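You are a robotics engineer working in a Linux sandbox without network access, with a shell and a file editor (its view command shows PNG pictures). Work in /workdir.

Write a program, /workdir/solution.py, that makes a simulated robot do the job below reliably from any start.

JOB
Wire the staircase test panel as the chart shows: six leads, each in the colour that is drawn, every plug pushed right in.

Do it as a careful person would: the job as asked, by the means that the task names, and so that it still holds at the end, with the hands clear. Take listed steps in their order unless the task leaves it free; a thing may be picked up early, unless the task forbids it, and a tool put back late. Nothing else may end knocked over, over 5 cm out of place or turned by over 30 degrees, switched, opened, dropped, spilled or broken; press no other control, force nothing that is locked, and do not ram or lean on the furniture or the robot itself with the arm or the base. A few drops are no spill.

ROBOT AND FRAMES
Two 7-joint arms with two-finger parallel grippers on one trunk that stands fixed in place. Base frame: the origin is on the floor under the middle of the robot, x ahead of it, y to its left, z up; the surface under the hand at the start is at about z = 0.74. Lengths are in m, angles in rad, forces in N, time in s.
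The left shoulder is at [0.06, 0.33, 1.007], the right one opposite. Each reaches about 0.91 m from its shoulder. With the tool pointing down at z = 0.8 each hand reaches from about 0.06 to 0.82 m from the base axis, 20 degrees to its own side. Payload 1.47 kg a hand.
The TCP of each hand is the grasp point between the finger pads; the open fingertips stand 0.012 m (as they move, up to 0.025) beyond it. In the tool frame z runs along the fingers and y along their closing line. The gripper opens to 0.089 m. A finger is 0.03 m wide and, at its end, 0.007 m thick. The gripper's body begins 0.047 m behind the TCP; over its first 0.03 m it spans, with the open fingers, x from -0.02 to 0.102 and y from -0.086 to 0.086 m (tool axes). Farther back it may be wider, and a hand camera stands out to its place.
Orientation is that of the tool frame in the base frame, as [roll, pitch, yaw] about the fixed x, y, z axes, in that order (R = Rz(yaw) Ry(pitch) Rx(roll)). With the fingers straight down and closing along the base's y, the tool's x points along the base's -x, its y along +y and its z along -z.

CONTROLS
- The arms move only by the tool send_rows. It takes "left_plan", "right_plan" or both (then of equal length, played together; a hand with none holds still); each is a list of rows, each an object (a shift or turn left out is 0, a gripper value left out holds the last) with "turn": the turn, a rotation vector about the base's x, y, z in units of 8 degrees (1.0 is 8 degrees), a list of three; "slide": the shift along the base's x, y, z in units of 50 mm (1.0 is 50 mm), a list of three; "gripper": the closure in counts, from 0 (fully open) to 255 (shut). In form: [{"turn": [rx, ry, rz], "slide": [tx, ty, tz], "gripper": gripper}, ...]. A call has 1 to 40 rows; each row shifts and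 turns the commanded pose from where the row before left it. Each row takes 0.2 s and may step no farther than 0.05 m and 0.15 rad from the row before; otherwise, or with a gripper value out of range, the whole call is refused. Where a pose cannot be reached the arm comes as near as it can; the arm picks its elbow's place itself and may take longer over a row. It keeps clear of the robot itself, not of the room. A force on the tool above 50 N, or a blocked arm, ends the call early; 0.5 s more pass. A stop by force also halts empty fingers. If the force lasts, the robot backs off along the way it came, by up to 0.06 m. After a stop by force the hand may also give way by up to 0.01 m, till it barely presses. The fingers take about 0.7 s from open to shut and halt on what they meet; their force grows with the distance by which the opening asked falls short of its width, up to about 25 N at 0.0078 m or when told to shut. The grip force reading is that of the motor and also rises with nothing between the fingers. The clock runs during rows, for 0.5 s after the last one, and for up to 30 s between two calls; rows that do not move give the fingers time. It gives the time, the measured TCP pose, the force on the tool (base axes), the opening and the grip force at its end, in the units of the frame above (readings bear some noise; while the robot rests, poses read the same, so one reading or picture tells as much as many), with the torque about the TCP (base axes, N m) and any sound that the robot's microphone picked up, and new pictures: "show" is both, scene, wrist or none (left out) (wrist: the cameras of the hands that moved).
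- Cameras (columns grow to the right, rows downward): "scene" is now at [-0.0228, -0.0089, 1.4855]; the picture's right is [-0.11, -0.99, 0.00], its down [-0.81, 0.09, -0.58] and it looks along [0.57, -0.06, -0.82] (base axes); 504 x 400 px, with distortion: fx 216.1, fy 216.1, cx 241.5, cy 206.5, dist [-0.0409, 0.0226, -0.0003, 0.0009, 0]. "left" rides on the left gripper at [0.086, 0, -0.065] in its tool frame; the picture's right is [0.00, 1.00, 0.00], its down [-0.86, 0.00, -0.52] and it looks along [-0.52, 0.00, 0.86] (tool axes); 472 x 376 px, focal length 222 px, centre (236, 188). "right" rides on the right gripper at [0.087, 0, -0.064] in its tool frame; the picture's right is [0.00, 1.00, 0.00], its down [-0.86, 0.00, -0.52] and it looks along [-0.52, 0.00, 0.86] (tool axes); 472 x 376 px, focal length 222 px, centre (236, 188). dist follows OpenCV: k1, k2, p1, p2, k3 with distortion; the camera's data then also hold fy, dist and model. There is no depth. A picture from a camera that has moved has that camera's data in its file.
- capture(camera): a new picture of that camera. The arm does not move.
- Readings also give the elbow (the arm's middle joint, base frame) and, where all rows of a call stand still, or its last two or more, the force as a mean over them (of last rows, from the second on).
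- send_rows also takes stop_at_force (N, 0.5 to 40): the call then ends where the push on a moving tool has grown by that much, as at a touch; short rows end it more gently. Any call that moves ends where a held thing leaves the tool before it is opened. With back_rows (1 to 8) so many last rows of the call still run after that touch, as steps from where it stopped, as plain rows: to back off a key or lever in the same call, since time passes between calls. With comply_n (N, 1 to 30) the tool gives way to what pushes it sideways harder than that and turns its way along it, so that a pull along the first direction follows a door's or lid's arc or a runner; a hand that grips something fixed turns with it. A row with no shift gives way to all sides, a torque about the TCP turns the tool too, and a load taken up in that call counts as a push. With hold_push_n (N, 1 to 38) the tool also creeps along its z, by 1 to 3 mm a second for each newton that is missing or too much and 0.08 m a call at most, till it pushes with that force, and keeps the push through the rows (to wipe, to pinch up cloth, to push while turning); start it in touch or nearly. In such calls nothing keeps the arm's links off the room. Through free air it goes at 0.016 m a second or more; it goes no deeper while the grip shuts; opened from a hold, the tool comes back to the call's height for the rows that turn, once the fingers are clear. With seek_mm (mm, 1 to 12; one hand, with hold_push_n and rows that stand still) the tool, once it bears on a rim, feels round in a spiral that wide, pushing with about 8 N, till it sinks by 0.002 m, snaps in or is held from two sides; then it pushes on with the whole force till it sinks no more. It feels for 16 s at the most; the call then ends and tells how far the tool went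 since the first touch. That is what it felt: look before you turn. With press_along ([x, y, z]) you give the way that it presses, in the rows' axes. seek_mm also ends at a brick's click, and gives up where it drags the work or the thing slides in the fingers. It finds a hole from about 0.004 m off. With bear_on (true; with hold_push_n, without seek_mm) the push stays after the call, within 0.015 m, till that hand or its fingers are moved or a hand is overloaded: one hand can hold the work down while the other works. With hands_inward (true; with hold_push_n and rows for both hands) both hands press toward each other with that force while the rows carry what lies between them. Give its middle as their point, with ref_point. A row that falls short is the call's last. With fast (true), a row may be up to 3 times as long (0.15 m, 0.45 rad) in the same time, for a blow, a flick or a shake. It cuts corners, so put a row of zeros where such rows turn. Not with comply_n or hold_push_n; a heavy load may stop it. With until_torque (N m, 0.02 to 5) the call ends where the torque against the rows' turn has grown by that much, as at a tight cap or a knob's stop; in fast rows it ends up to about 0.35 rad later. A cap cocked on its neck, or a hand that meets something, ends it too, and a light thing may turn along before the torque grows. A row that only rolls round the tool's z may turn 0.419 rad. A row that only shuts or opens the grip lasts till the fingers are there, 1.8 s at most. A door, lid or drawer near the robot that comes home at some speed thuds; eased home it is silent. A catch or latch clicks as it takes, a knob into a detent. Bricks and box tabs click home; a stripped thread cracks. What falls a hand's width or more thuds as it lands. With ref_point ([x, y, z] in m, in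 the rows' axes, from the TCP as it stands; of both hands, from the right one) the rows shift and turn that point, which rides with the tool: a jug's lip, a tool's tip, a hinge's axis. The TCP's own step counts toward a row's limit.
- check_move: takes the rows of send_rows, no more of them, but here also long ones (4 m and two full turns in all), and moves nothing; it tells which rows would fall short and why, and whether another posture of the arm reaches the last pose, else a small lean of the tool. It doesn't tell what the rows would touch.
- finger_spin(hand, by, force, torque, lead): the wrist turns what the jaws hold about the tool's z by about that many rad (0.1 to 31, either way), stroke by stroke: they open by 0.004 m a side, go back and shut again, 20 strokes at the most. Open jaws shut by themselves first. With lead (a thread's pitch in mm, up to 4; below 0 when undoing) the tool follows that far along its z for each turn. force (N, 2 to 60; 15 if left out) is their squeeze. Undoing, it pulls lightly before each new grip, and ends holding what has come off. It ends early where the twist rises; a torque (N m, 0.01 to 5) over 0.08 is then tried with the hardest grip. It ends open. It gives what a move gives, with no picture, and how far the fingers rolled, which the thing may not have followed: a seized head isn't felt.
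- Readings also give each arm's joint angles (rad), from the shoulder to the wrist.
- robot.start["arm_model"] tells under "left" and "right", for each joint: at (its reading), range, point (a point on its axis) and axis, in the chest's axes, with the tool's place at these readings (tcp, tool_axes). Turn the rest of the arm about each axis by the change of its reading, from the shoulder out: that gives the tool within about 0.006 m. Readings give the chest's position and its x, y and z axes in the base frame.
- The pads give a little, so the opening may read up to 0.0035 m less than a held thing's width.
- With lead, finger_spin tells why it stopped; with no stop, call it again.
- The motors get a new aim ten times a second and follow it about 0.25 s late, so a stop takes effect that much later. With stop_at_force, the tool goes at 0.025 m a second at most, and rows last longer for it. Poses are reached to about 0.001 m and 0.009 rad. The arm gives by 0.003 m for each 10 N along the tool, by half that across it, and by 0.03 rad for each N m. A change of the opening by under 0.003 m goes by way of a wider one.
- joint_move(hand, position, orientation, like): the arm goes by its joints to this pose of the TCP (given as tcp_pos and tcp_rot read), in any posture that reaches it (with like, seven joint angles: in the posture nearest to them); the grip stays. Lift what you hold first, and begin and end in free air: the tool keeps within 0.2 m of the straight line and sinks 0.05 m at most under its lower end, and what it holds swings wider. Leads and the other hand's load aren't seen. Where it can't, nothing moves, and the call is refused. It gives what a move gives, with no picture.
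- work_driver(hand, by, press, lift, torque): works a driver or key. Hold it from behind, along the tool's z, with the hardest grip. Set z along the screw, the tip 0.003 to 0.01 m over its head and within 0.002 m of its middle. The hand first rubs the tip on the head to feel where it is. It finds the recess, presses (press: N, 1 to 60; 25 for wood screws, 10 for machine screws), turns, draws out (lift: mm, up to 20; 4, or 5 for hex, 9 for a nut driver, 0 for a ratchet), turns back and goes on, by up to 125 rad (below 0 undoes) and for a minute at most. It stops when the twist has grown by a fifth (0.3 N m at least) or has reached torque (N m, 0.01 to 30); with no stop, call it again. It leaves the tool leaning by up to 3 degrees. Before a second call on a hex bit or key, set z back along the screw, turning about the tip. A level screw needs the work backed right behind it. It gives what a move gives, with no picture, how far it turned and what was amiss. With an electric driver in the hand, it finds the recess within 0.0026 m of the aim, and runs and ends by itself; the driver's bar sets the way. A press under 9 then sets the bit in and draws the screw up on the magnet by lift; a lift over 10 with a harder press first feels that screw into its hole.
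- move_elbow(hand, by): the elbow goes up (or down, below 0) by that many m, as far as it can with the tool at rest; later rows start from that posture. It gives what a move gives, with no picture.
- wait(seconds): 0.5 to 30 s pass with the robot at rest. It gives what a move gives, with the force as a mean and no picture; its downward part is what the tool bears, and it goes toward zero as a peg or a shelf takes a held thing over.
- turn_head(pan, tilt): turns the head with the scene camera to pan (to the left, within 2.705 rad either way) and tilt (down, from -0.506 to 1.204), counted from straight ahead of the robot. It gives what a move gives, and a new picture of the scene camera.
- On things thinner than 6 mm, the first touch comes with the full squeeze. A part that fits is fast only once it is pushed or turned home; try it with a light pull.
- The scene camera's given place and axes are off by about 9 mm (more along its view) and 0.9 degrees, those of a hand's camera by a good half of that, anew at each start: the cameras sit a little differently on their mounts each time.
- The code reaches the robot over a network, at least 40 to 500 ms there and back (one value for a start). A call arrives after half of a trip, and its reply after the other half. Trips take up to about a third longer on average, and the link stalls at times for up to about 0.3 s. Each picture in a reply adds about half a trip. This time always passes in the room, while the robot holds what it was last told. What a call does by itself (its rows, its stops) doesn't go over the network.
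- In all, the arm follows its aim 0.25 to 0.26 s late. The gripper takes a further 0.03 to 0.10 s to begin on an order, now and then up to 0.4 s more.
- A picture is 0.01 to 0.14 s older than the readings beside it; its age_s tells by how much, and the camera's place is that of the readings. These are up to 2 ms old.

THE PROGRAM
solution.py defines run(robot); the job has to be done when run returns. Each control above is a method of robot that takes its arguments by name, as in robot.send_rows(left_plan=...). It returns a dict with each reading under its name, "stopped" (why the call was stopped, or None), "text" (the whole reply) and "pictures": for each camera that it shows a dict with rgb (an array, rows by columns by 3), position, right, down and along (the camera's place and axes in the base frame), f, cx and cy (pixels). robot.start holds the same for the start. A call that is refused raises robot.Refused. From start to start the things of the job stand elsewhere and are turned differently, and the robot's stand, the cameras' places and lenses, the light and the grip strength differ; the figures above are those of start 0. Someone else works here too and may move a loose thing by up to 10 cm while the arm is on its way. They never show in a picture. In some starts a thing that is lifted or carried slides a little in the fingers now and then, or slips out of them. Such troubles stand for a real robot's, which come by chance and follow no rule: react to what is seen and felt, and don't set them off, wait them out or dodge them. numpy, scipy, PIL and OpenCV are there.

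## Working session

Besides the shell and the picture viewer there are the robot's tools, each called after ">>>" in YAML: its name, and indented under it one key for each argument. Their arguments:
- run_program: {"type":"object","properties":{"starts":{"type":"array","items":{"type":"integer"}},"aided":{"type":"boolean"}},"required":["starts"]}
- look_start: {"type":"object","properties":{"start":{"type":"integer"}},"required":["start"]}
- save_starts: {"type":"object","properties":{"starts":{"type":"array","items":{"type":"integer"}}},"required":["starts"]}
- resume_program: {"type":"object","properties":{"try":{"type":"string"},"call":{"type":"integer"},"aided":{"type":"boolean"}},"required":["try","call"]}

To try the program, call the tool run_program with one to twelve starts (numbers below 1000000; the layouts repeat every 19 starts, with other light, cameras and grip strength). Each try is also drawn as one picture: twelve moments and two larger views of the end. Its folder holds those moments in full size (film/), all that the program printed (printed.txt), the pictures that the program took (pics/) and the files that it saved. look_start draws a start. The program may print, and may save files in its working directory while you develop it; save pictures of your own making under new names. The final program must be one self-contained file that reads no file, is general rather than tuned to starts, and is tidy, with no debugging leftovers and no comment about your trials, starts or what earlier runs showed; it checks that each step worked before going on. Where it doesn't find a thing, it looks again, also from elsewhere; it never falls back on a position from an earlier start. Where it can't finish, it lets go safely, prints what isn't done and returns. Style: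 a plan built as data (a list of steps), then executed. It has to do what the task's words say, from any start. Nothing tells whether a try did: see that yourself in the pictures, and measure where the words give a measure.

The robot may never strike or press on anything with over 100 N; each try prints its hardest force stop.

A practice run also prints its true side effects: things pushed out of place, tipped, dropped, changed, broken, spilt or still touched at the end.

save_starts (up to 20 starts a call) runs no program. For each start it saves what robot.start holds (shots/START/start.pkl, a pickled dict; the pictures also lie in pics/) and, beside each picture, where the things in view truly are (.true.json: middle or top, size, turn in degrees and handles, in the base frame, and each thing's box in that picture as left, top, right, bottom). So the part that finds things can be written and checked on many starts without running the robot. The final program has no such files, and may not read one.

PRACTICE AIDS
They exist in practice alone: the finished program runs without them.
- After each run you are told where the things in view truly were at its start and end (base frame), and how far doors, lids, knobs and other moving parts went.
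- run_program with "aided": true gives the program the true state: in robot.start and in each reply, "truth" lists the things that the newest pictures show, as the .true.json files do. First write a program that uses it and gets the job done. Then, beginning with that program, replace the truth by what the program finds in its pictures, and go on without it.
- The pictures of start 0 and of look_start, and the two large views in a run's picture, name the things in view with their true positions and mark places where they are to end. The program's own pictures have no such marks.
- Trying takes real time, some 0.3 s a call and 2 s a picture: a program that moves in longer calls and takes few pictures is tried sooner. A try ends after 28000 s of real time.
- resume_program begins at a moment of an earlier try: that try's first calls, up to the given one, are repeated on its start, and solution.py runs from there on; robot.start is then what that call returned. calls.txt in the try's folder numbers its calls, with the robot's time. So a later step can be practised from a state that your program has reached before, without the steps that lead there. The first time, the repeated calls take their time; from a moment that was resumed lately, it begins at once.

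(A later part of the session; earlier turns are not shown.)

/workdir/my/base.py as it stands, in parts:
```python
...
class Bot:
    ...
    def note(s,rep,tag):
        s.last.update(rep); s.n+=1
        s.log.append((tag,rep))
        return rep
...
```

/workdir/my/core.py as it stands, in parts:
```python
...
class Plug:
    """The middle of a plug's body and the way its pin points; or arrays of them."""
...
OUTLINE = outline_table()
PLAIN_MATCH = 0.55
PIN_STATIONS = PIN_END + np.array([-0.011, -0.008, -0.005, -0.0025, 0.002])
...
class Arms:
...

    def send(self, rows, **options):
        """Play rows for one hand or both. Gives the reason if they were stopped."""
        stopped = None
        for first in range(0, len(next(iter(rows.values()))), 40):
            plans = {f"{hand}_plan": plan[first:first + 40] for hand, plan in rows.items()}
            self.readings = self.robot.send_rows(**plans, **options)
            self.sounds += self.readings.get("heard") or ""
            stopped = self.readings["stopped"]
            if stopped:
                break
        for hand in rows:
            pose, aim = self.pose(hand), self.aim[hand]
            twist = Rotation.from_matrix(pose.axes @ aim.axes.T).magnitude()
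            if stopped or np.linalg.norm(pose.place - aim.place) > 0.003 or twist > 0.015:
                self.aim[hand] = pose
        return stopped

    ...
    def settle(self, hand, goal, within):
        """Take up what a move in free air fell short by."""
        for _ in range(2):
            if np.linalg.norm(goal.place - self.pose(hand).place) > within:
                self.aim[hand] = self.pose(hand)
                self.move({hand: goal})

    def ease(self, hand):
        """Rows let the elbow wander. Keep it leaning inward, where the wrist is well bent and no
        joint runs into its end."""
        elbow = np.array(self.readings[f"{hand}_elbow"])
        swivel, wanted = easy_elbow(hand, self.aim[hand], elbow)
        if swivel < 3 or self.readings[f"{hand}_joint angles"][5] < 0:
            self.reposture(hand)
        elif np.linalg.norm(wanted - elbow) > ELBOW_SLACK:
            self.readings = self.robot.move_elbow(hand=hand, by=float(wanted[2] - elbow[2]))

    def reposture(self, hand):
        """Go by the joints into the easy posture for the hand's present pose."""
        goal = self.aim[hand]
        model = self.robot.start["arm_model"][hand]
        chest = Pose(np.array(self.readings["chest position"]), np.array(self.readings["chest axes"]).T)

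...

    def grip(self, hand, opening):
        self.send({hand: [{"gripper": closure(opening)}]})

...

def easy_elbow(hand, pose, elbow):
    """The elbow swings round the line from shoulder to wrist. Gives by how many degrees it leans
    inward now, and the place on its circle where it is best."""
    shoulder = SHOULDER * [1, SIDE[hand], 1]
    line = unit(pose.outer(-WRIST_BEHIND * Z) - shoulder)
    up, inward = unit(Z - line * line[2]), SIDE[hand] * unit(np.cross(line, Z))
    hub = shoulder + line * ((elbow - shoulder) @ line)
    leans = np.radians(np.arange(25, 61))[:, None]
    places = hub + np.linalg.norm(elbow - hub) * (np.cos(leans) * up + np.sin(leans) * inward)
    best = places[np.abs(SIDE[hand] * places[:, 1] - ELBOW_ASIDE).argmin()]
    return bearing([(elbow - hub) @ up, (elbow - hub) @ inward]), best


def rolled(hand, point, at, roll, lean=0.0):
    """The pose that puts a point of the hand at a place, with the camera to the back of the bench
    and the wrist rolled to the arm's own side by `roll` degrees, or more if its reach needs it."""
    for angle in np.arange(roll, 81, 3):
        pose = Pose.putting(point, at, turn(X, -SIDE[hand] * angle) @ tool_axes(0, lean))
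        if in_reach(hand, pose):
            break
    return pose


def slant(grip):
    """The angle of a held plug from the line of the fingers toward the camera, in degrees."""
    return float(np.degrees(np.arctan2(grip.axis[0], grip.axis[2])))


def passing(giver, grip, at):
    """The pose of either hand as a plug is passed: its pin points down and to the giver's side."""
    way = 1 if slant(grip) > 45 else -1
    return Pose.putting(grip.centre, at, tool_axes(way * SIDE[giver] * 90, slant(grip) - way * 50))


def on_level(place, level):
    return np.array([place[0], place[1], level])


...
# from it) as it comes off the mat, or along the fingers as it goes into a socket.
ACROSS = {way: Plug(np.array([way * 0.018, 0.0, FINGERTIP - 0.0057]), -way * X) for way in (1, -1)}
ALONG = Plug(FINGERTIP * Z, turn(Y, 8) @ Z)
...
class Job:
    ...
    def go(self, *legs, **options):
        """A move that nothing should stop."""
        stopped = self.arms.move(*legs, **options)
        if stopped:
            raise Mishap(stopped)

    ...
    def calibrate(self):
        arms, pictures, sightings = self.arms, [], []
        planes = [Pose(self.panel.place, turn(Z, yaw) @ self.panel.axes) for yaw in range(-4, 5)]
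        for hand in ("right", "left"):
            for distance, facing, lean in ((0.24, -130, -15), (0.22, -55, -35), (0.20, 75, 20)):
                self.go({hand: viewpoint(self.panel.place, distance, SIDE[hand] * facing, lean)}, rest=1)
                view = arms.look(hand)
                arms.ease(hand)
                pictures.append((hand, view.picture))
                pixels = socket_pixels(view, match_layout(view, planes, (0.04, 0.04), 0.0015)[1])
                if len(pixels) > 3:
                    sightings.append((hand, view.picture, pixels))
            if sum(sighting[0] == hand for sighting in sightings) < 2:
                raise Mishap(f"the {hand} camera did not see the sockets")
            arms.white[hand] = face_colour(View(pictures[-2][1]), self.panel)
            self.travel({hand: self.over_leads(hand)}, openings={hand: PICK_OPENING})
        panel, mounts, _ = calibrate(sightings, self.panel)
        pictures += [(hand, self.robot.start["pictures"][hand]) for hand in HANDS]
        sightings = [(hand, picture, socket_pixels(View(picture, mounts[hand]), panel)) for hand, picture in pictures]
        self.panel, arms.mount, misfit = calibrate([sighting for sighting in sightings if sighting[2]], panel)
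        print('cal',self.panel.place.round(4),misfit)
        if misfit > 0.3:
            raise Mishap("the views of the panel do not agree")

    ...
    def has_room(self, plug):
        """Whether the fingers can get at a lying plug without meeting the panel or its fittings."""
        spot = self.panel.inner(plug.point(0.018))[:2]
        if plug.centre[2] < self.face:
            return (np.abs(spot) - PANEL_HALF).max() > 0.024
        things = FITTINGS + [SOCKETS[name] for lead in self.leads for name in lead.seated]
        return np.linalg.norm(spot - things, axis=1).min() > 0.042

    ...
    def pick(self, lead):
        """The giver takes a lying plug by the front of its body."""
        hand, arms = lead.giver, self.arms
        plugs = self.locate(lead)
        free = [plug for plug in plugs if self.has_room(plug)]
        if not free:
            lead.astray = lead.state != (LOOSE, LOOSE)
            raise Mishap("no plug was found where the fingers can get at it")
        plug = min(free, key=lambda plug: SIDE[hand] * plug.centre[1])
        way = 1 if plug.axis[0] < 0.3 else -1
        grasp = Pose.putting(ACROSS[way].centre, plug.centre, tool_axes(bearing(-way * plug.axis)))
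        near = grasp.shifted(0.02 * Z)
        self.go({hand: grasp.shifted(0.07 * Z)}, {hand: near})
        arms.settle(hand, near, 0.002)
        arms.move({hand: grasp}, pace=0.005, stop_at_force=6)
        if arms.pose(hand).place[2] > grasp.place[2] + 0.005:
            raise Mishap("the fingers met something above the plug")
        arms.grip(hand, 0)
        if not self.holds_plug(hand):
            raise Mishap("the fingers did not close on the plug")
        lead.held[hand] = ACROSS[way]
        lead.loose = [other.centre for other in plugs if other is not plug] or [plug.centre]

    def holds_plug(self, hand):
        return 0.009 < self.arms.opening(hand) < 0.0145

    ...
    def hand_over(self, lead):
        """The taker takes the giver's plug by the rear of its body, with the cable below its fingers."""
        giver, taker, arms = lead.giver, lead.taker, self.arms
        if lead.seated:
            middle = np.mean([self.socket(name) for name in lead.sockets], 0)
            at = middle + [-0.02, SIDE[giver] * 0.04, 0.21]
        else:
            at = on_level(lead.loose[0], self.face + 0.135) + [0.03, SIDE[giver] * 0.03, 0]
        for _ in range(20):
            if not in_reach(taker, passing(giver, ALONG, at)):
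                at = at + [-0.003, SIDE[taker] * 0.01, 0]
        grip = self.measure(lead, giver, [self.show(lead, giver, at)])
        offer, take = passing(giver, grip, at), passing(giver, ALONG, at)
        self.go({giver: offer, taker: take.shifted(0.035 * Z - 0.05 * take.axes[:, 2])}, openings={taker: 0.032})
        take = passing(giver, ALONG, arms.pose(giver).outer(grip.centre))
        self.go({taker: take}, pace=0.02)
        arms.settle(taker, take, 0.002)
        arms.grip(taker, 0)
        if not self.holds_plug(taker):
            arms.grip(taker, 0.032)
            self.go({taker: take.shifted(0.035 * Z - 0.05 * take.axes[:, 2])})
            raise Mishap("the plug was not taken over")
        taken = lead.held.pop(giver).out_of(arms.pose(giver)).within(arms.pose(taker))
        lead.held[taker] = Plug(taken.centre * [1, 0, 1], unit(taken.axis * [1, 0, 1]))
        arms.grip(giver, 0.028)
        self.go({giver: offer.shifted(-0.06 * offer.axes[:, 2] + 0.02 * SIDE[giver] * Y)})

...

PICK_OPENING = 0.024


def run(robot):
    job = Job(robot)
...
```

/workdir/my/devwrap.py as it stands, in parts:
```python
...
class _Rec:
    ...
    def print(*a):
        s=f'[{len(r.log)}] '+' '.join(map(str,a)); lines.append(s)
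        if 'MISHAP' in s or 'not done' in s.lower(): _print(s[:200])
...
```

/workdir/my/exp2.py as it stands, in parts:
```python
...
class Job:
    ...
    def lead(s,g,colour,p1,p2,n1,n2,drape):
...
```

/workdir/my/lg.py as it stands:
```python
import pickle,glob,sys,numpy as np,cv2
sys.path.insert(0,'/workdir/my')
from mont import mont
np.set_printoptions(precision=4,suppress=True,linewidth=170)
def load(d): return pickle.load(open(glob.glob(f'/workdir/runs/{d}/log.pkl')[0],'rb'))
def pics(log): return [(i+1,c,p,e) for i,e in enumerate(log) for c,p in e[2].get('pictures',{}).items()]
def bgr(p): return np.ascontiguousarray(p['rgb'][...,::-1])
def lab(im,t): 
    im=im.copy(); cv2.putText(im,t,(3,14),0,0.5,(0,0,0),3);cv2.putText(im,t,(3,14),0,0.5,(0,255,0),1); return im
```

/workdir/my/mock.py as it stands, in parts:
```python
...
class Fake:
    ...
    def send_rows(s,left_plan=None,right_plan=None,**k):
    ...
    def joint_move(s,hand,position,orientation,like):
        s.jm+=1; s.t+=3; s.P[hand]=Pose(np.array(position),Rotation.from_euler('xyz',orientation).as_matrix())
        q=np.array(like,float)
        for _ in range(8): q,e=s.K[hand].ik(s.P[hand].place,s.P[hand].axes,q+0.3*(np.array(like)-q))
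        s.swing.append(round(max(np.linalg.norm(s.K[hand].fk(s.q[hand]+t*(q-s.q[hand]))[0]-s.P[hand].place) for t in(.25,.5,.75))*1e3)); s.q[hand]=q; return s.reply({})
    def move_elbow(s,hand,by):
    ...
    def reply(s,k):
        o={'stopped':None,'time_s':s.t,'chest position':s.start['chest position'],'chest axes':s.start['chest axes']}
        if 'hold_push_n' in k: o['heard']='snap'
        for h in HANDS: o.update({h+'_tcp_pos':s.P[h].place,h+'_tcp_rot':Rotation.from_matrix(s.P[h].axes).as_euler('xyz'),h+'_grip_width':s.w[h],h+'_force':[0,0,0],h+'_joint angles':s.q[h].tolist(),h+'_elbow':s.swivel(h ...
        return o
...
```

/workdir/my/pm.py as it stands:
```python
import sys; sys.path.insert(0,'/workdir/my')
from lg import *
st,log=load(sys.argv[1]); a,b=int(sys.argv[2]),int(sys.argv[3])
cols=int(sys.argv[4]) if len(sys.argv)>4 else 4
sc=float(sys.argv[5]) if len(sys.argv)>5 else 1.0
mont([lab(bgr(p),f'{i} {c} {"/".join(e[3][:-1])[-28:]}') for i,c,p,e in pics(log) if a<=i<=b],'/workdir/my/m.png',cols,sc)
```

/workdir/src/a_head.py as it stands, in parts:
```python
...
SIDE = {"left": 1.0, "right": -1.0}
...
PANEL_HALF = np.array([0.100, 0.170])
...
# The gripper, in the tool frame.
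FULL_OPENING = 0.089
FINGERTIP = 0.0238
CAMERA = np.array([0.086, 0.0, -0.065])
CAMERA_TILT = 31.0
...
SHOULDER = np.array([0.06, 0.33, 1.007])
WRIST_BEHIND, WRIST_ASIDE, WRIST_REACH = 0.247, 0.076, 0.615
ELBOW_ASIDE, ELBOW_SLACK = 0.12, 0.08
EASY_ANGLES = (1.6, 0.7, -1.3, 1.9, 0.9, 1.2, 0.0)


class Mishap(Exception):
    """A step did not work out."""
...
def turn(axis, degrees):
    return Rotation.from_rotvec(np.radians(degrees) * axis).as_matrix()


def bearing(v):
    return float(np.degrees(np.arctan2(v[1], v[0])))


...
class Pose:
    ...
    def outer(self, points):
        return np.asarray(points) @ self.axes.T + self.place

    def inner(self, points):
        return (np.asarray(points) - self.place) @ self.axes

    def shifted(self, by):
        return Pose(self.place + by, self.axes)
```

View /workdir/start0/pics/000_scene.png

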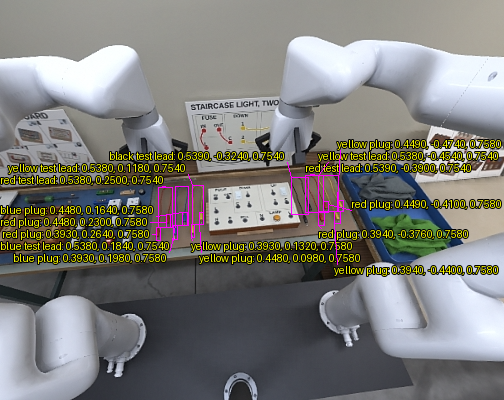

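```bash
cd /workdir && ls runs/008_start0 runs/009_start2 && cat runs/008_start0/out.txt | cut -c1-220 && python3 my/pm.py 008_start0 15 70 4 0.75
```

```text
runs/008_start0:
calls.txt
cps.pkl
film
film.png
log.pkl
out.txt
pics
printed.txt
solution.py

runs/009_start2:
calls.txt
cps.pkl
film
film.png
log.pkl
out.txt
pics
printed.txt
solution.py
[0] panel 0.5900098085403442
[2] [('black', 'N', 'LAMP N'), ('red', 'L', 'FUSE IN'), ('red', 'FUSE OUT', 'DOWN C'), ('yellow', 'DOWN 1', 'UP 1'), ('blue', 'UP C', 'LAMP L'), ('yellow', 'DOWN 2', 'UP 2')]
[16] cal [ 0.4673 -0.1053  0.7916] 0.08310712770732209
[18] left red [([0.396, 0.263, 0.758], 0.89), ([0.452, 0.229, 0.758], 0.85)]
[18] left yellow [([0.452, 0.097, 0.758], 0.81), ([0.396, 0.132, 0.758], 0.78)]
[18] left blue [([0.396, 0.197, 0.758], 0.91), ([0.452, 0.164, 0.758], 0.84)]
[18] left black [([0.371, 0.358, 0.758], 0.56), ([0.445, 0.357, 0.758], 0.56)]
[19] right red [([0.397, -0.376, 0.758], 0.86), ([0.453, -0.41, 0.758], 0.85)]
[19] right yellow [([0.453, -0.474, 0.758], 0.81), ([0.397, -0.44, 0.758], 0.79)]
[19] right blue []
[19] right black [([0.397, -0.31, 0.758], 0.87), ([0.452, -0.344, 0.758], 0.84)]
[19] [('the yellow lead from UP 1 to DOWN 1', 'left'), ('the yellow lead from DOWN 2 to UP 2', 'right'), ('the red lead from FUSE OUT to DOWN C', 'left'), ('the red lead from FUSE IN to L', 'right'), ('the black lead fro
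[19] STEP pick the yellow lead from UP 1 to DOWN 1 36
[21] locate [([0.452, 0.098, 0.758], 0, 0.81), ([0.397, 0.131, 0.758], 0, 0.75)]
[24] MISHAP the fingers met something above the plug
[27] STEP pick the yellow lead from UP 1 to DOWN 1 52
[29] locate [([0.452, 0.098, 0.758], 1, 0.81), ([0.397, 0.131, 0.758], -1, 0.77)]
[33] STEP hand_over the yellow lead from UP 1 to DOWN 1 61
[35] measure left [-1.8  0.   3.2] 1.9 0.85
[41] STEP pick the yellow lead from UP 1 to DOWN 1 73
[43] locate [([0.387, 0.129, 0.758], -48, 0.66)]
[47] STEP insert the yellow lead from UP 1 to DOWN 1 85
[52] measure right [-1.3  0.  -1.2] 2.1 0.5
[52] UP 1 seen [-0.1  0.3  0. ]
[55] push [  0.    0.1 -15.8] [0.5, -0.6, 1.2] snap stopped in row 12 (right hand): it sank and bears again, or is held from two sides; the co
[57] STEP hand_over the yellow lead from UP 1 to DOWN 1 107
[59] measure left [-1.5  0.  -2.8] 16.2 0.9
[64] MISHAP the plug was not taken over
[66] STEP hand_over the yellow lead from UP 1 to DOWN 1 125
[68] measure left [ 0.8  0.  -0. ] -1.9 0.92
[73] MISHAP the plug was not taken over
[75] STEP hand_over the yellow lead from UP 1 to DOWN 1 145
[77] measure left [-0.4  0.   0.1] 1.5 0.91
[82] STEP insert the yellow lead from UP 1 to DOWN 1 157
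[86] measure right [-1.4  0.  -1. ] 2.9 0.55
[86] DOWN 1 seen [-0.1  0.1  0. ]
[89] push [  0.1   0.5 -15.4] [-1.4, -0.3, -0.1] snap stopped in row 12 (right hand): it sank and bears again, or is held from two sides; the co
[91] STEP pick the yellow lead from DOWN 2 to UP 2 179
[93] locate [([0.452, -0.474, 0.758], -1, 0.8), ([0.397, -0.44, 0.758], -1, 0.76)]
[97] STEP hand_over the yellow lead from DOWN 2 to UP 2 188
[99] measure right [0.  0.  1.1] -1.5 0.89
[106] MISHAP the plug was not taken over
[108] STEP hand_over the yellow lead from DOWN 2 to UP 2 203
[110] measure right [0.2 0.  0.1] 0.0 0.89
[116] MISHAP the plug was not taken over
```

View /workdir/my/m.png

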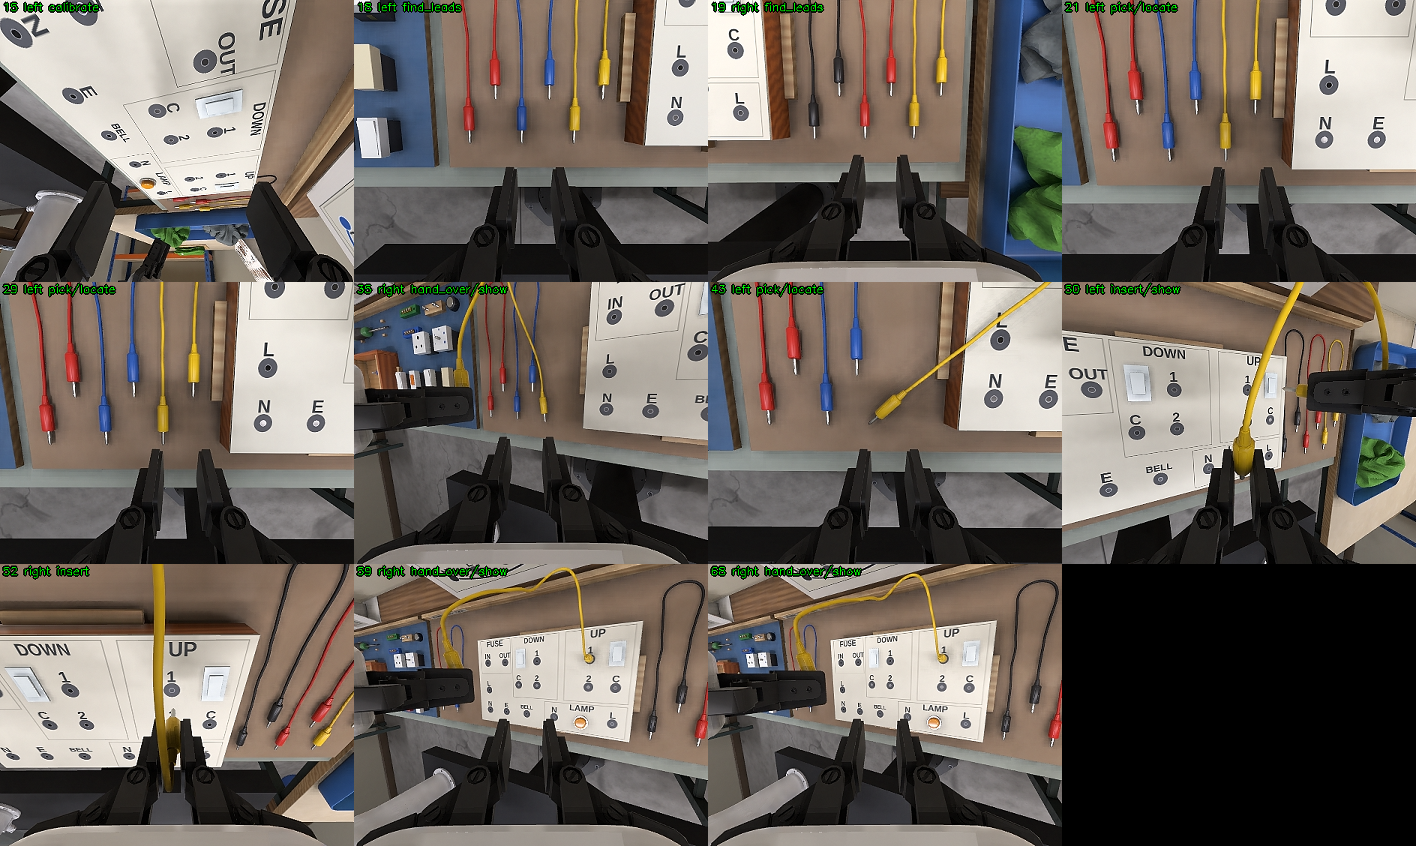

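```bash
cd /workdir && cp -r src my/src_bak1 && python3 - <<'E'
import re
def sub(f,a,b,cnt=1):
    s=open(f).read(); assert a in s,(f,a); open(f,'w').write(s.replace(a,b,cnt))
def cut(f,a,b,new):
    s=open(f).read(); i=s.index(a); j=s.index(b,i); open(f,'w').write(s[:i]+new+s[j:])
sub('src/a_head.py','''ELBOW_ASIDE, ELBOW_SLACK = 0.12, 0.08
EASY_ANGLES = (1.6, 0.7, -1.3, 1.9, 0.9, 1.2, 0.0)
''','')
sub('src/a_head.py','''FULL_OPENING = 0.089
FINGERTIP = 0.0238
''','''FULL_OPENING, PICK_OPENING, PASS_OPENING = 0.089, 0.022, 0.032
FINGERTIP, FINGER_HALF = 0.0238, 0.015
''')
sub('src/d_plug.py','PLAIN_MATCH = 0.55','PLAIN_MATCH = 0.6')
cut('src/e_arms.py','    def ease(self','    def grip(self','''    def ease(self, hand):
        """Rows let the elbow wander. Bring it upright again before a joint runs into its end."""
        angles, goal = self.readings[f"{hand}_joint angles"], self.aim[hand]
        if abs(angles[2]) < 0.7 and angles[5] > 0:
            return
        heading = -SIDE[hand] * np.radians(bearing(goal.outer(-WRIST_BEHIND * Z) - SHOULDER * [1, SIDE[hand], 1]))
        try:
            self.note(self.robot.joint_move(hand=hand, position=goal.place.tolist(),
                                            orientation=Rotation.from_matrix(goal.axes).as_euler("xyz").tolist(),
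                                            like=[heading, 0.2, 0.0, angles[3], 0.0, 1.0, heading]))
        except self.robot.Refused as refusal:
            print('REFUSED', refusal)
            self.note(self.robot.move_elbow(hand=hand, by=0.1))

''')
cut('src/e_arms.py','def easy_elbow','def rolled','')
sub('src/e_arms.py','''            self.readings = self.robot.send_rows(**plans, **options)
            self.sounds += self.readings.get("heard") or ""
''','''            self.note(self.robot.send_rows(**plans, **options))
''')
sub('src/e_arms.py','''    def send(self, rows''','''    def note(self, reply):
        self.readings = reply
        self.sounds += reply.get("heard") or ""

    def is_at(self, hand, goal, distance, angle):
        pose = self.pose(hand)
        return (np.linalg.norm(pose.place - goal.place) < distance
                and Rotation.from_matrix(pose.axes @ goal.axes.T).magnitude() < angle)

    def send(self, rows''')
cut('src/e_arms.py','            pose, aim = self.pose(hand), self.aim[hand]','        return stopped','''            if stopped or not self.is_at(hand, self.aim[hand], 0.003, 0.015):
                self.aim[hand] = self.pose(hand)
''')
sub('src/e_arms.py','''def on_level(place, level):''','''def taking_grip(offered):
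    """How to hold a plug that the other hand offers: as deep as that hand's fingers leave room for."""
    edge = FINGERTIP * Z + np.linspace(-FINGER_HALF, FINGER_HALF, 31)[:, None] * X
    for short, angle in itertools.product(np.arange(0, 0.0125, 0.001), (8, 4, 12, 0, 16)):
        axis = turn(Y, angle) @ Z
        grip = Plug(ALONG.centre + short * axis, axis)
        tips = passing("left", offered, 0 * Z).inner(passing("left", grip, 0 * Z).outer(edge))
        gaps = np.maximum([np.abs(tips[:, 0]) - FINGER_HALF, tips[:, 2] - FINGERTIP], 0)
        if np.hypot(*gaps).min() > 0.0028:
            return grip
    return None


def on_level(place, level):''')
f='src/f_job.py'
sub(f,'way * 0.018, 0.0','way * 0.0195, 0.0')
sub(f,'''        if stopped:
            raise Mishap(stopped)
''','''        if stopped:
            raise Mishap(stopped)
        for hand, goal in legs[-1].items():
            if not self.arms.is_at(hand, goal, 0.008, 0.06):
                print('SHORT', self.arms.readings['text'][:300])
                raise Mishap(f"the {hand} hand fell short of its goal")
''')
sub(f,'.max() > 0.024','.max() > 0.029')
sub(f,'''        near = grasp.shifted(0.02 * Z)
''','''        spot = self.panel.inner(grasp.place)[:2]
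        if 0 < (np.abs(spot) - PANEL_HALF).max() < 0.04:
            outward = self.panel.axes[:, :2] @ (np.sign(spot) * (np.abs(spot) > PANEL_HALF))
            grasp = grasp.shifted(0.0025 * (outward @ grasp.axes[:, 1]) * grasp.axes[:, 1])
        near = grasp.shifted(0.02 * Z)
''')
cut(f,'        offer, take = passing(giver, grip, at), passing(giver, ALONG, at)','        taken = lead.held.pop','''        wanted = taking_grip(grip)
        if wanted is None:
            lead.astray = True
            raise Mishap("too little of the plug stands out of the fingers")
        print('wanted', ((wanted.centre-ALONG.centre)*1e3).round(1), round(slant(wanted)))
        offer, take = passing(giver, grip, at), passing(giver, wanted, at)
        ready = take.shifted(0.035 * Z - 0.05 * take.axes[:, 2])
        self.go({giver: offer, taker: ready}, openings={taker: PASS_OPENING})
        take = passing(giver, wanted, arms.pose(giver).outer(grip.centre))
        self.go({taker: take}, pace=0.02)
        arms.settle(taker, take, 0.002)
        arms.grip(taker, 0)
        if not self.holds_plug(taker):
            arms.grip(taker, PASS_OPENING)
            self.go({taker: ready})
            raise Mishap("the plug was not taken over")
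''')
sub(f,'''PICK_OPENING = 0.024


''','')
sub(f,'((0.24, -130, -15), (0.22, -55, -35), (0.20, 75, 20))','((0.23, -130, -10), (0.22, -55, -28), (0.20, 75, 20))')
E
sh my/build.sh; export OMP_NUM_THREADS=1 OPENBLAS_NUM_THREADS=1; cd my; python3 - <<'E'
from core import *
for way in (1,-1):
  for dx in (0,-0.002,-0.005):
    out=[]
    for tilt in (-25,-16,-8,0,8,16,25):
        g=ACROSS[way]; piv=np.array([way*0.009,0,g.centre[2]])
        R=turn(Y,tilt); p=Plug(piv+R@(g.centre+way*dx*X-piv),R@g.axis)
        w=taking_grip(p); out.append(None if w is None else (round((w.centre-ALONG.centre)[2]*1e3),round(slant(w))))
    print(way,dx,out)
E
timeout 500 python3 mock.py | cut -c1-400
```

```text
1 0 [(1, 8), (0, 4), (0, 8), (0, 8), (0, 8), (0, 12), (2, 16)]
1 -0.002 [(3, 8), (2, 4), (2, 8), (1, 4), (1, 8), (1, 16), (4, 16)]
1 -0.005 [(6, 8), (5, 4), (5, 8), (4, 4), (4, 8), (4, 16), (7, 16)]
-1 0 [(2, 16), (0, 12), (0, 8), (0, 8), (0, 8), (0, 4), (1, 8)]
-1 -0.002 [(4, 16), (1, 16), (1, 8), (1, 4), (2, 8), (2, 4), (3, 8)]
-1 -0.005 [(7, 16), (4, 16), (4, 8), (4, 4), (5, 8), (5, 4), (6, 8)]
[('the yellow lead from UP 1 to DOWN 1', 'left'), ('the yellow lead from DOWN 2 to UP 2', 'right'), ('the red lead from FUSE OUT to DOWN C', 'left'), ('the red lead from FUSE IN to L', 'right'), ('the black lead from N to LAMP N', 'right'), ('the blue lead from UP C to LAMP L', 'left')]
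(0, 0) 469 208 57 {'pick/locate': np.float64(0.616)}
{'read_chart': 2, 'calibrate': 26, 'find_leads': 1, 'pick/locate': 37, 'pick': 34, 'pick/grip': 11, 'hand_over/show': 23, 'hand_over': 68, 'hand_over/grip': 22, 'insert/carry': 21, 'insert/show': 29, 'insert': 71, 'insert/grip': 11, 'insert/withdraw': 72}
{'pick': 38, 'pick/grip': 41, 'hand_over/show': 32, 'hand_over': 7, 'hand_over/grip': 7, 'insert/show': 34, 'insert': 44}
  left resets 6 max|q| [1.6 1.  1.3 2.8 1.4 1.3 2.4] min j6 0.33 calibrate 7 swivel -36.0 25.0 short set()
    [-14, 11, -2, -9, 0, -4, 1, -14, -18, -10, 0, -2, 0, -33, -3, 0, -3, -1, 0, -2, 0, 1, 2, -2, -6, 3, -2, -7, 0, -1, 0] {'insert/show': np.float64(0.41), 'insert': np.float64(0.48), 'pick/locate': np.float64(0.4), 'calibrate': np.float64(0.33), 'hand_over': np.float64(0.34), 'pick/grip': np.float64(0.42), 'pick': np.float64(0.42), 'hand_over/grip': np.float64(0.34)}
  right resets 6 max|q| [1.4 0.8 0.9 2.8 1.6 1.7 2.5] min j6 0.2 hand_over 83 swivel -32.0 17.0 short set()
    [-24, 2, -1, 1, 2, 0, 1, 0, 0, 0, 2, 0, -8, -7, -10, 1, -5, -1, -2, 0, 1, 3, 2, 5, 6, 4, 2, -7, -7, -12, -10] {'pick/locate': np.float64(0.26), 'calibrate': np.float64(0.44), 'hand_over': np.float64(0.2), 'pick/grip': np.float64(0.42), 'pick': np.float64(0.42), 'hand_over/grip': np.float64(0.2), 'hand_over/show': np.float64(0.46)}
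(-0.05, 0) 477 208 57 {}
{'pick': 38, 'pick/grip': 41, 'hand_over/show': 32, 'hand_over': 7, 'hand_over/grip': 7, 'insert/show': 34, 'insert': 49}
  left resets 9 max|q| [1.6 1.  1.  2.9 1.5 1.5 2.4] min j6 0.16 hand_over 149 swivel -43.0 21.0 short set()
    [-15, 2, -22, -7, 4, 0, 1, -1, -3, 0, 0, 7, -4, -16, 13, 4, -18, -24, 0, 8, 5, -13, -20, 8, 15, -7, 9, -20, 13, 0, 1] {'insert/show': np.float64(0.37), 'insert': np.float64(0.44), 'pick/locate': np.float64(0.22), 'calibrate': np.float64(0.25), 'hand_over': np.float64(0.16), 'pick/grip': np.float64(0.43), 'pick': np.float64(0.43), 'hand_over/grip': np.float64(0.16), 'hand_over/show': np.float64
  right resets 9 max|q| [1.4 0.9 1.2 3.  1.7 1.7 2.5] min j6 0.36 hand_over 83 swivel -32.0 19.0 short set()
    [-25, 3, -2, 2, 4, 0, 0, 0, 0, 3, 6, 1, 0, 0, 2, -9, 2, -15, -2, 15, -5, 0, 3, -1, -3, 2, -4, 0, 0, -5] {'pick/locate': np.float64(0.41), 'calibrate': np.float64(0.42), 'hand_over': np.float64(0.36), 'pick/grip': np.float64(0.42), 'pick': np.float64(0.42), 'insert/carry': np.float64(0.5), 'hand_over/grip': np.float64(0.36), 'hand_over/show': np.float64(0.43)}
(0.1, 0.05) 461 208 57 {'pick/locate': np.float64(0.618), 'insert/withdraw': np.float64(0.625)}
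{'pick': 38, 'pick/grip': 41, 'hand_over/show': 32, 'hand_over': 7, 'hand_over/grip': 7, 'insert/show': 34, 'insert': 38}
  left resets 3 max|q| [1.4 1.  0.9 2.5 1.3 1.5 2.5] min j6 0.41 calibrate 8 swivel -17.0 23.0 short set()
    [-12, -1, -1, 0, -2, -7, -4, -11, -17, -8, 0, 6, -1, 0, 0, -2, 0, -8, -9, -1, 1, 0, -1, -2, 0, 0, 4, 8, -6, 0, -4] {'calibrate': np.float64(0.41)}
  right resets 3 max|q| [1.5 0.9 1.  2.5 1.3 1.6 2.4] min j6 0.43 calibrate 3 swivel -21.0 22.0 short set()
    [-21, 0, -1, 0, 0, 3, 5, 8, 0, -1, -2, 0, -9, -9, -3, -1, -1, 0, 4, 3, 0, 0, 1, -1, 0, 1, -5, -4, 0, 0, 1] {'calibrate': np.float64(0.43), 'hand_over': np.float64(0.45), 'hand_over/grip': np.float64(0.45)}
```

>>> run_program:
  starts: [3]
  aided: true

```text
start 3: the program crashed; ended at 487 s after 237 calls; force stops 0; side effects: none; picture: runs/010_start3/film.png
truly, at the start (base frame, m): red test lead middle [0.538, 0.3, 0.754]; red plug middle [0.394, 0.314, 0.758], turned -90.0 degrees; red plug middle [0.449, 0.28, 0.758], turned -90.0 degrees; red test lead middle [0.538, -0.34, 0.754]; red plug middle [0.394, -0.326, 0.758], turned -90.0 degrees; red plug middle [0.449, -0.36, 0.758], turned -90.0 degrees; yellow test lead middle [0.538, 0.167, 0.754]; yellow plug middle [0.394, 0.182, 0.758], turned -90.0 degrees; yellow plug middle [0.449, 0.148, 0.758], turned -90.0 degrees; yellow test lead middle [0.538, -0.405, 0.754]; yellow plug middle [0.394, -0.39, 0.758], turned -90.0 degrees; yellow plug middle [0.449, -0.424, 0.758], turned -90.0 degrees; blue test lead middle [0.538, 0.233, 0.754]; blue plug middle [0.394, 0.248, 0.758], turned -90.0 degrees; blue plug middle [0.449, 0.214, 0.758], turned -90.0 degrees; black test lead middle [0.539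, -0.274, 0.754]
truly, at the end (base frame, m): red test lead middle [0.558, 0.024, 0.837]; red plug middle [0.462, 0.0, 0.804], turned -137.0 degrees; red plug middle [0.512, 0.035, 0.804], turned -91.0 degrees; red test lead middle [0.523, 0.041, 0.868]; red plug middle [0.512, 0.085, 0.804], turned -90.0 degrees; red plug middle [0.447, 0.085, 0.804], turned -5.0 degrees; yellow test lead middle [0.577, -0.122, 0.827]; yellow plug middle [0.512, -0.045, 0.804], turned -136.0 degrees; yellow plug middle [0.512, -0.15, 0.804], turned -89.0 degrees; yellow test lead middle [0.53, -0.121, 0.844]; yellow plug middle [0.462, -0.045, 0.804], turned -90.0 degrees; yellow plug middle [0.462, -0.15, 0.804], turned 0.0 degrees; blue test lead middle [0.538, 0.233, 0.754]; blue plug middle [0.394, 0.248, 0.758], turned -90.0 degrees; blue plug middle [0.449, 0.214, 0.758], turned -90.0 degrees; black test lead middle [0.456, -0.012, 0.829]
[226] MISHAP no plug was found where the fingers can get at it
real 952 cpu 35 began 14:49:45
Traceback (most recent call last):
  File "solution.py", line 1011, in run
    try: _run(r)
         ~~~~^^^
  File "solution.py", line 977, in run
    getattr(job, step.action)(step.lead)
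    ~~~~~~~^^^^^^^^^^^^^^^^^^
AttributeError: 'Job' object has no attribute 'unplug'
```

```bash
cd /workdir && cat runs/010_start3/out.txt | cut -c1-130 | sed 's/stopped in row.*//; s/the //; s/lead from//' | tail -n +12
```

```text
[22] left red [([0.452, 0.28, 0.758], 0.8), ([0.397, 0.314, 0.758], 0.63)]
[22] left yellow [([0.452, 0.148, 0.758], 0.79), ([0.398, 0.183, 0.758], 0.74)]
[22] left blue [([0.452, 0.214, 0.758], 0.83), ([0.397, 0.248, 0.758], 0.75)]
[22] left black []
[23] right red [([0.452, -0.36, 0.758], 0.75), ([0.397, -0.326, 0.758], 0.68)]
[23] right yellow [([0.452, -0.424, 0.758], 0.68), ([0.397, -0.39, 0.758], 0.61)]
[23] right blue []
[23] right black []
[25] left red [([0.397, 0.314, 0.758], 0.87), ([0.452, 0.28, 0.758], 0.78)]
[25] left yellow [([0.397, 0.182, 0.758], 0.79), ([0.452, 0.148, 0.758], 0.73)]
[25] left blue [([0.397, 0.248, 0.758], 0.87), ([0.452, 0.214, 0.758], 0.78)]
[25] left black []
[26] right red [([0.397, -0.326, 0.758], 0.79), ([0.452, -0.36, 0.758], 0.68)]
[26] right yellow [([0.397, -0.39, 0.758], 0.77), ([0.452, -0.424, 0.758], 0.67)]
[26] right blue []
[26] right black [([0.397, -0.26, 0.758], 0.67), ([0.452, -0.294, 0.758], 0.6)]
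[26] [('yellow  UP 1 to DOWN 1', 'left'), ('the yellow lead from DOWN 2 to UP 2', 'right'), ('the red lead from FUSE 
[26] STEP pick yellow  UP 1 to DOWN 1 52
[28] locate [([0.452, 0.148, 0.758], 1, 0.77), ([0.398, 0.182, 0.758], -1, 0.72)]
[32] STEP hand_over yellow  UP 1 to DOWN 1 67
[34] measure left [-0.3  0.   3.5] -0.0 0.85
[34] wanted [0. 0. 0.] 8
[39] STEP pick yellow  UP 1 to DOWN 1 78
[42] locate [([0.386, 0.18, 0.758], -52, 0.66)]
[45] STEP insert yellow  UP 1 to DOWN 1 90
[50] measure right [-0.8  0.  -2.1] 0.1 0.4
[50] UP 1 seen None
[53] push [  0.5  -0.1 -16.1] [0.8, -0.4, 0.8] snap 
[55] STEP hand_over yellow  UP 1 to DOWN 1 115
[57] measure left [ 0.2  0.  -2. ] 15.4 0.8
[57] wanted [0. 0. 0.] 12
[63] STEP insert yellow  UP 1 to DOWN 1 126
[67] measure right [-1.9  0.  -0.7] 2.7 0.53
[67] DOWN 1 seen [ 0.3 -0.1  0. ]
[70] push [ -0.8  -0.  -16.3] [0.3, -0.2, 0.4] snap 
[72] STEP pick yellow  DOWN 2 to UP 2 153
[75] locate [([0.452, -0.424, 0.758], 1, 0.75), ([0.398, -0.39, 0.758], 1, 0.68)]
[78] STEP hand_over yellow  DOWN 2 to UP 2 163
[80] measure right [-2.4  0.   1.3] -0.3 0.89
[80] wanted [0.1 0.  1. ] 4
[85] STEP pick yellow  DOWN 2 to UP 2 174
[87] locate [([0.448, -0.424, 0.758], 52, 0.74)]
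[90] STEP insert yellow  DOWN 2 to UP 2 184
[95] measure left [-1.   0.  -2.5] 1.7 0.57
[95] DOWN 2 seen [0.2 0.1 0. ]
[97] push [  0.1  -0.1 -15.7] [-0.4, 0.3, 0.5] snap 
[99] STEP hand_over yellow  DOWN 2 to UP 2 206
[101] measure right [-0.9  0.   0.7] -1.2 0.73
[101] wanted [0. 0. 0.] 4
[106] STEP insert yellow  DOWN 2 to UP 2 217
[110] measure left [-0.2  0.  -1.6] 1.3 0.49
[110] UP 2 seen None
[114] push [  0.   -0.5 -16. ] [0.5, -0.5, -0.2] snap 
[116] STEP pick red  FUSE OUT to DOWN C 239
[118] locate [([0.452, 0.28, 0.758], -1, 0.85), ([0.398, 0.314, 0.758], 0, 0.79)]
[121] STEP hand_over red  FUSE OUT to DOWN C 247
[124] measure left [-2.5  0.   0.8] -2.8 0.77
[124] wanted [0.3 0.  2. ] 8
[129] STEP pick red  FUSE OUT to DOWN C 260
[131] locate [([0.385, 0.311, 0.758], -53, 0.7)]
[134] STEP insert red  FUSE OUT to DOWN C 270
[139] measure right [-0.8  0.  -2.1] 2.0 0.48
[139] FUSE OUT seen None
[141] push [ -0.5   0.5 -16.1] [0.2, -0.2, -0.2] snap 
[143] STEP hand_over red  FUSE OUT to DOWN C 299
[145] measure left [-0.5  0.  -2.6] 15.8 0.8
[145] wanted [0. 0. 0.] 12
[150] STEP insert red  FUSE OUT to DOWN C 309
[154] measure right [-1.5  0.  -2.2] 1.3 0.52
[154] DOWN C seen [ 0.  -0.3  0. ]
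[156] push [  0.7   0.7 -15.4] [-1.3, 0.8, 0.8] snap 
[158] STEP pick red  FUSE IN to L 328
[160] locate [([0.452, -0.36, 0.758], 0, 0.79), ([0.398, -0.326, 0.758], 0, 0.73)]
[164] STEP hand_over red  FUSE IN to L 336
[167] measure right [-2.8  0.   1.4] -1.3 0.88
[167] wanted [0.3 0.  2. ] 8
[172] STEP pick red  FUSE IN to L 350
[174] locate [([0.448, -0.36, 0.758], 45, 0.79)]
[177] STEP insert red  FUSE IN to L 359
[182] measure left [-1.1  0.  -1.9] 1.7 0.64
[182] FUSE IN seen [0.4 0.1 0. ]
[184] push [  1.    0.3 -16.5] [0.5, 0.7, 1.0] snap 
[186] STEP hand_over red  FUSE IN to L 390
[188] measure right [-2.1  0.  -0.4] 0.2 0.78
[188] wanted [0.1 0.  1. ] 4
[193] STEP insert red  FUSE IN to L 400
[197] measure left [-1.5  0.  -2.7] 3.2 0.47
[197] L seen [ 0.1 -0.   0. ]
[200] push [  0.3  -0.3 -16.1] [-0.1, -0.1, 1.1] snap 
[202] STEP pick black  N to LAMP N 421
[204] locate [([0.453, -0.294, 0.758], 0, 0.61)]
[207] STEP hand_over black  N to LAMP N 429
[209] measure right [-2.8  0.   0.8] -0.8 0.5
[209] wanted [0.3 0.  2. ] 8
[215] STEP pick black  N to LAMP N 441
[217] locate []
[219] locate []
[221] locate []
[224] locate []
[226] locate []
[226] MISHAP no plug was found where fingers can get at it
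[228] STEP insert black  N to LAMP N 466
[232] measure left [-0.7  0.  -2.6] 2.5 0.58
[232] N seen [0.2 0.5 0. ]
[235] push [  0.4  -0.6 -16. ] [1.5, -1.0, -0.1] snap 
[237] STEP unplug black  N to LAMP N 487
```

View /workdir/runs/010_start3/film.png

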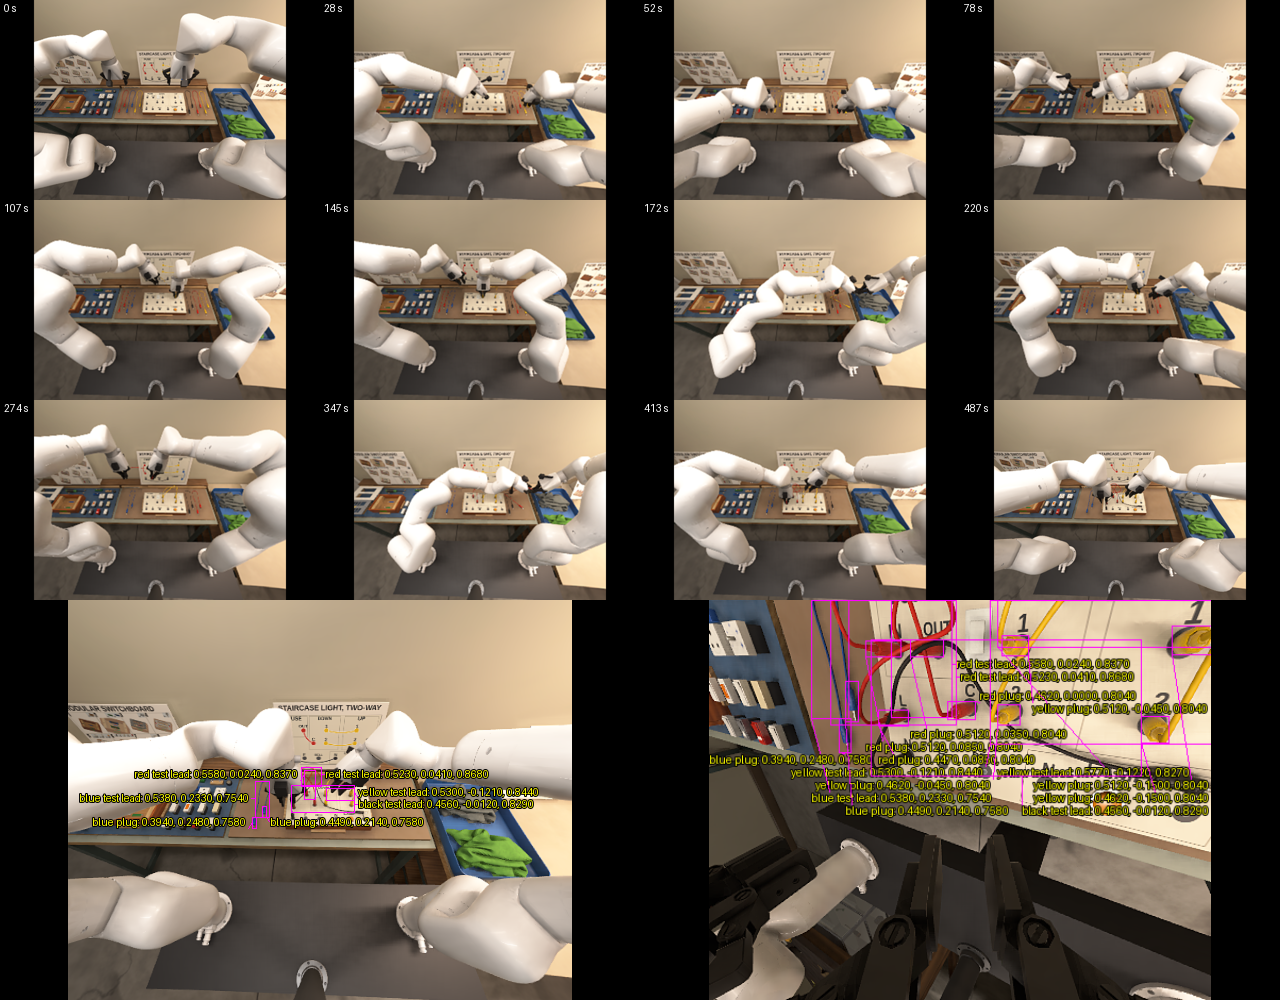

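```bash
cd /workdir && python3 my/pm.py 010_start3 204 232 3 1.0
```

```text
(no output)
```

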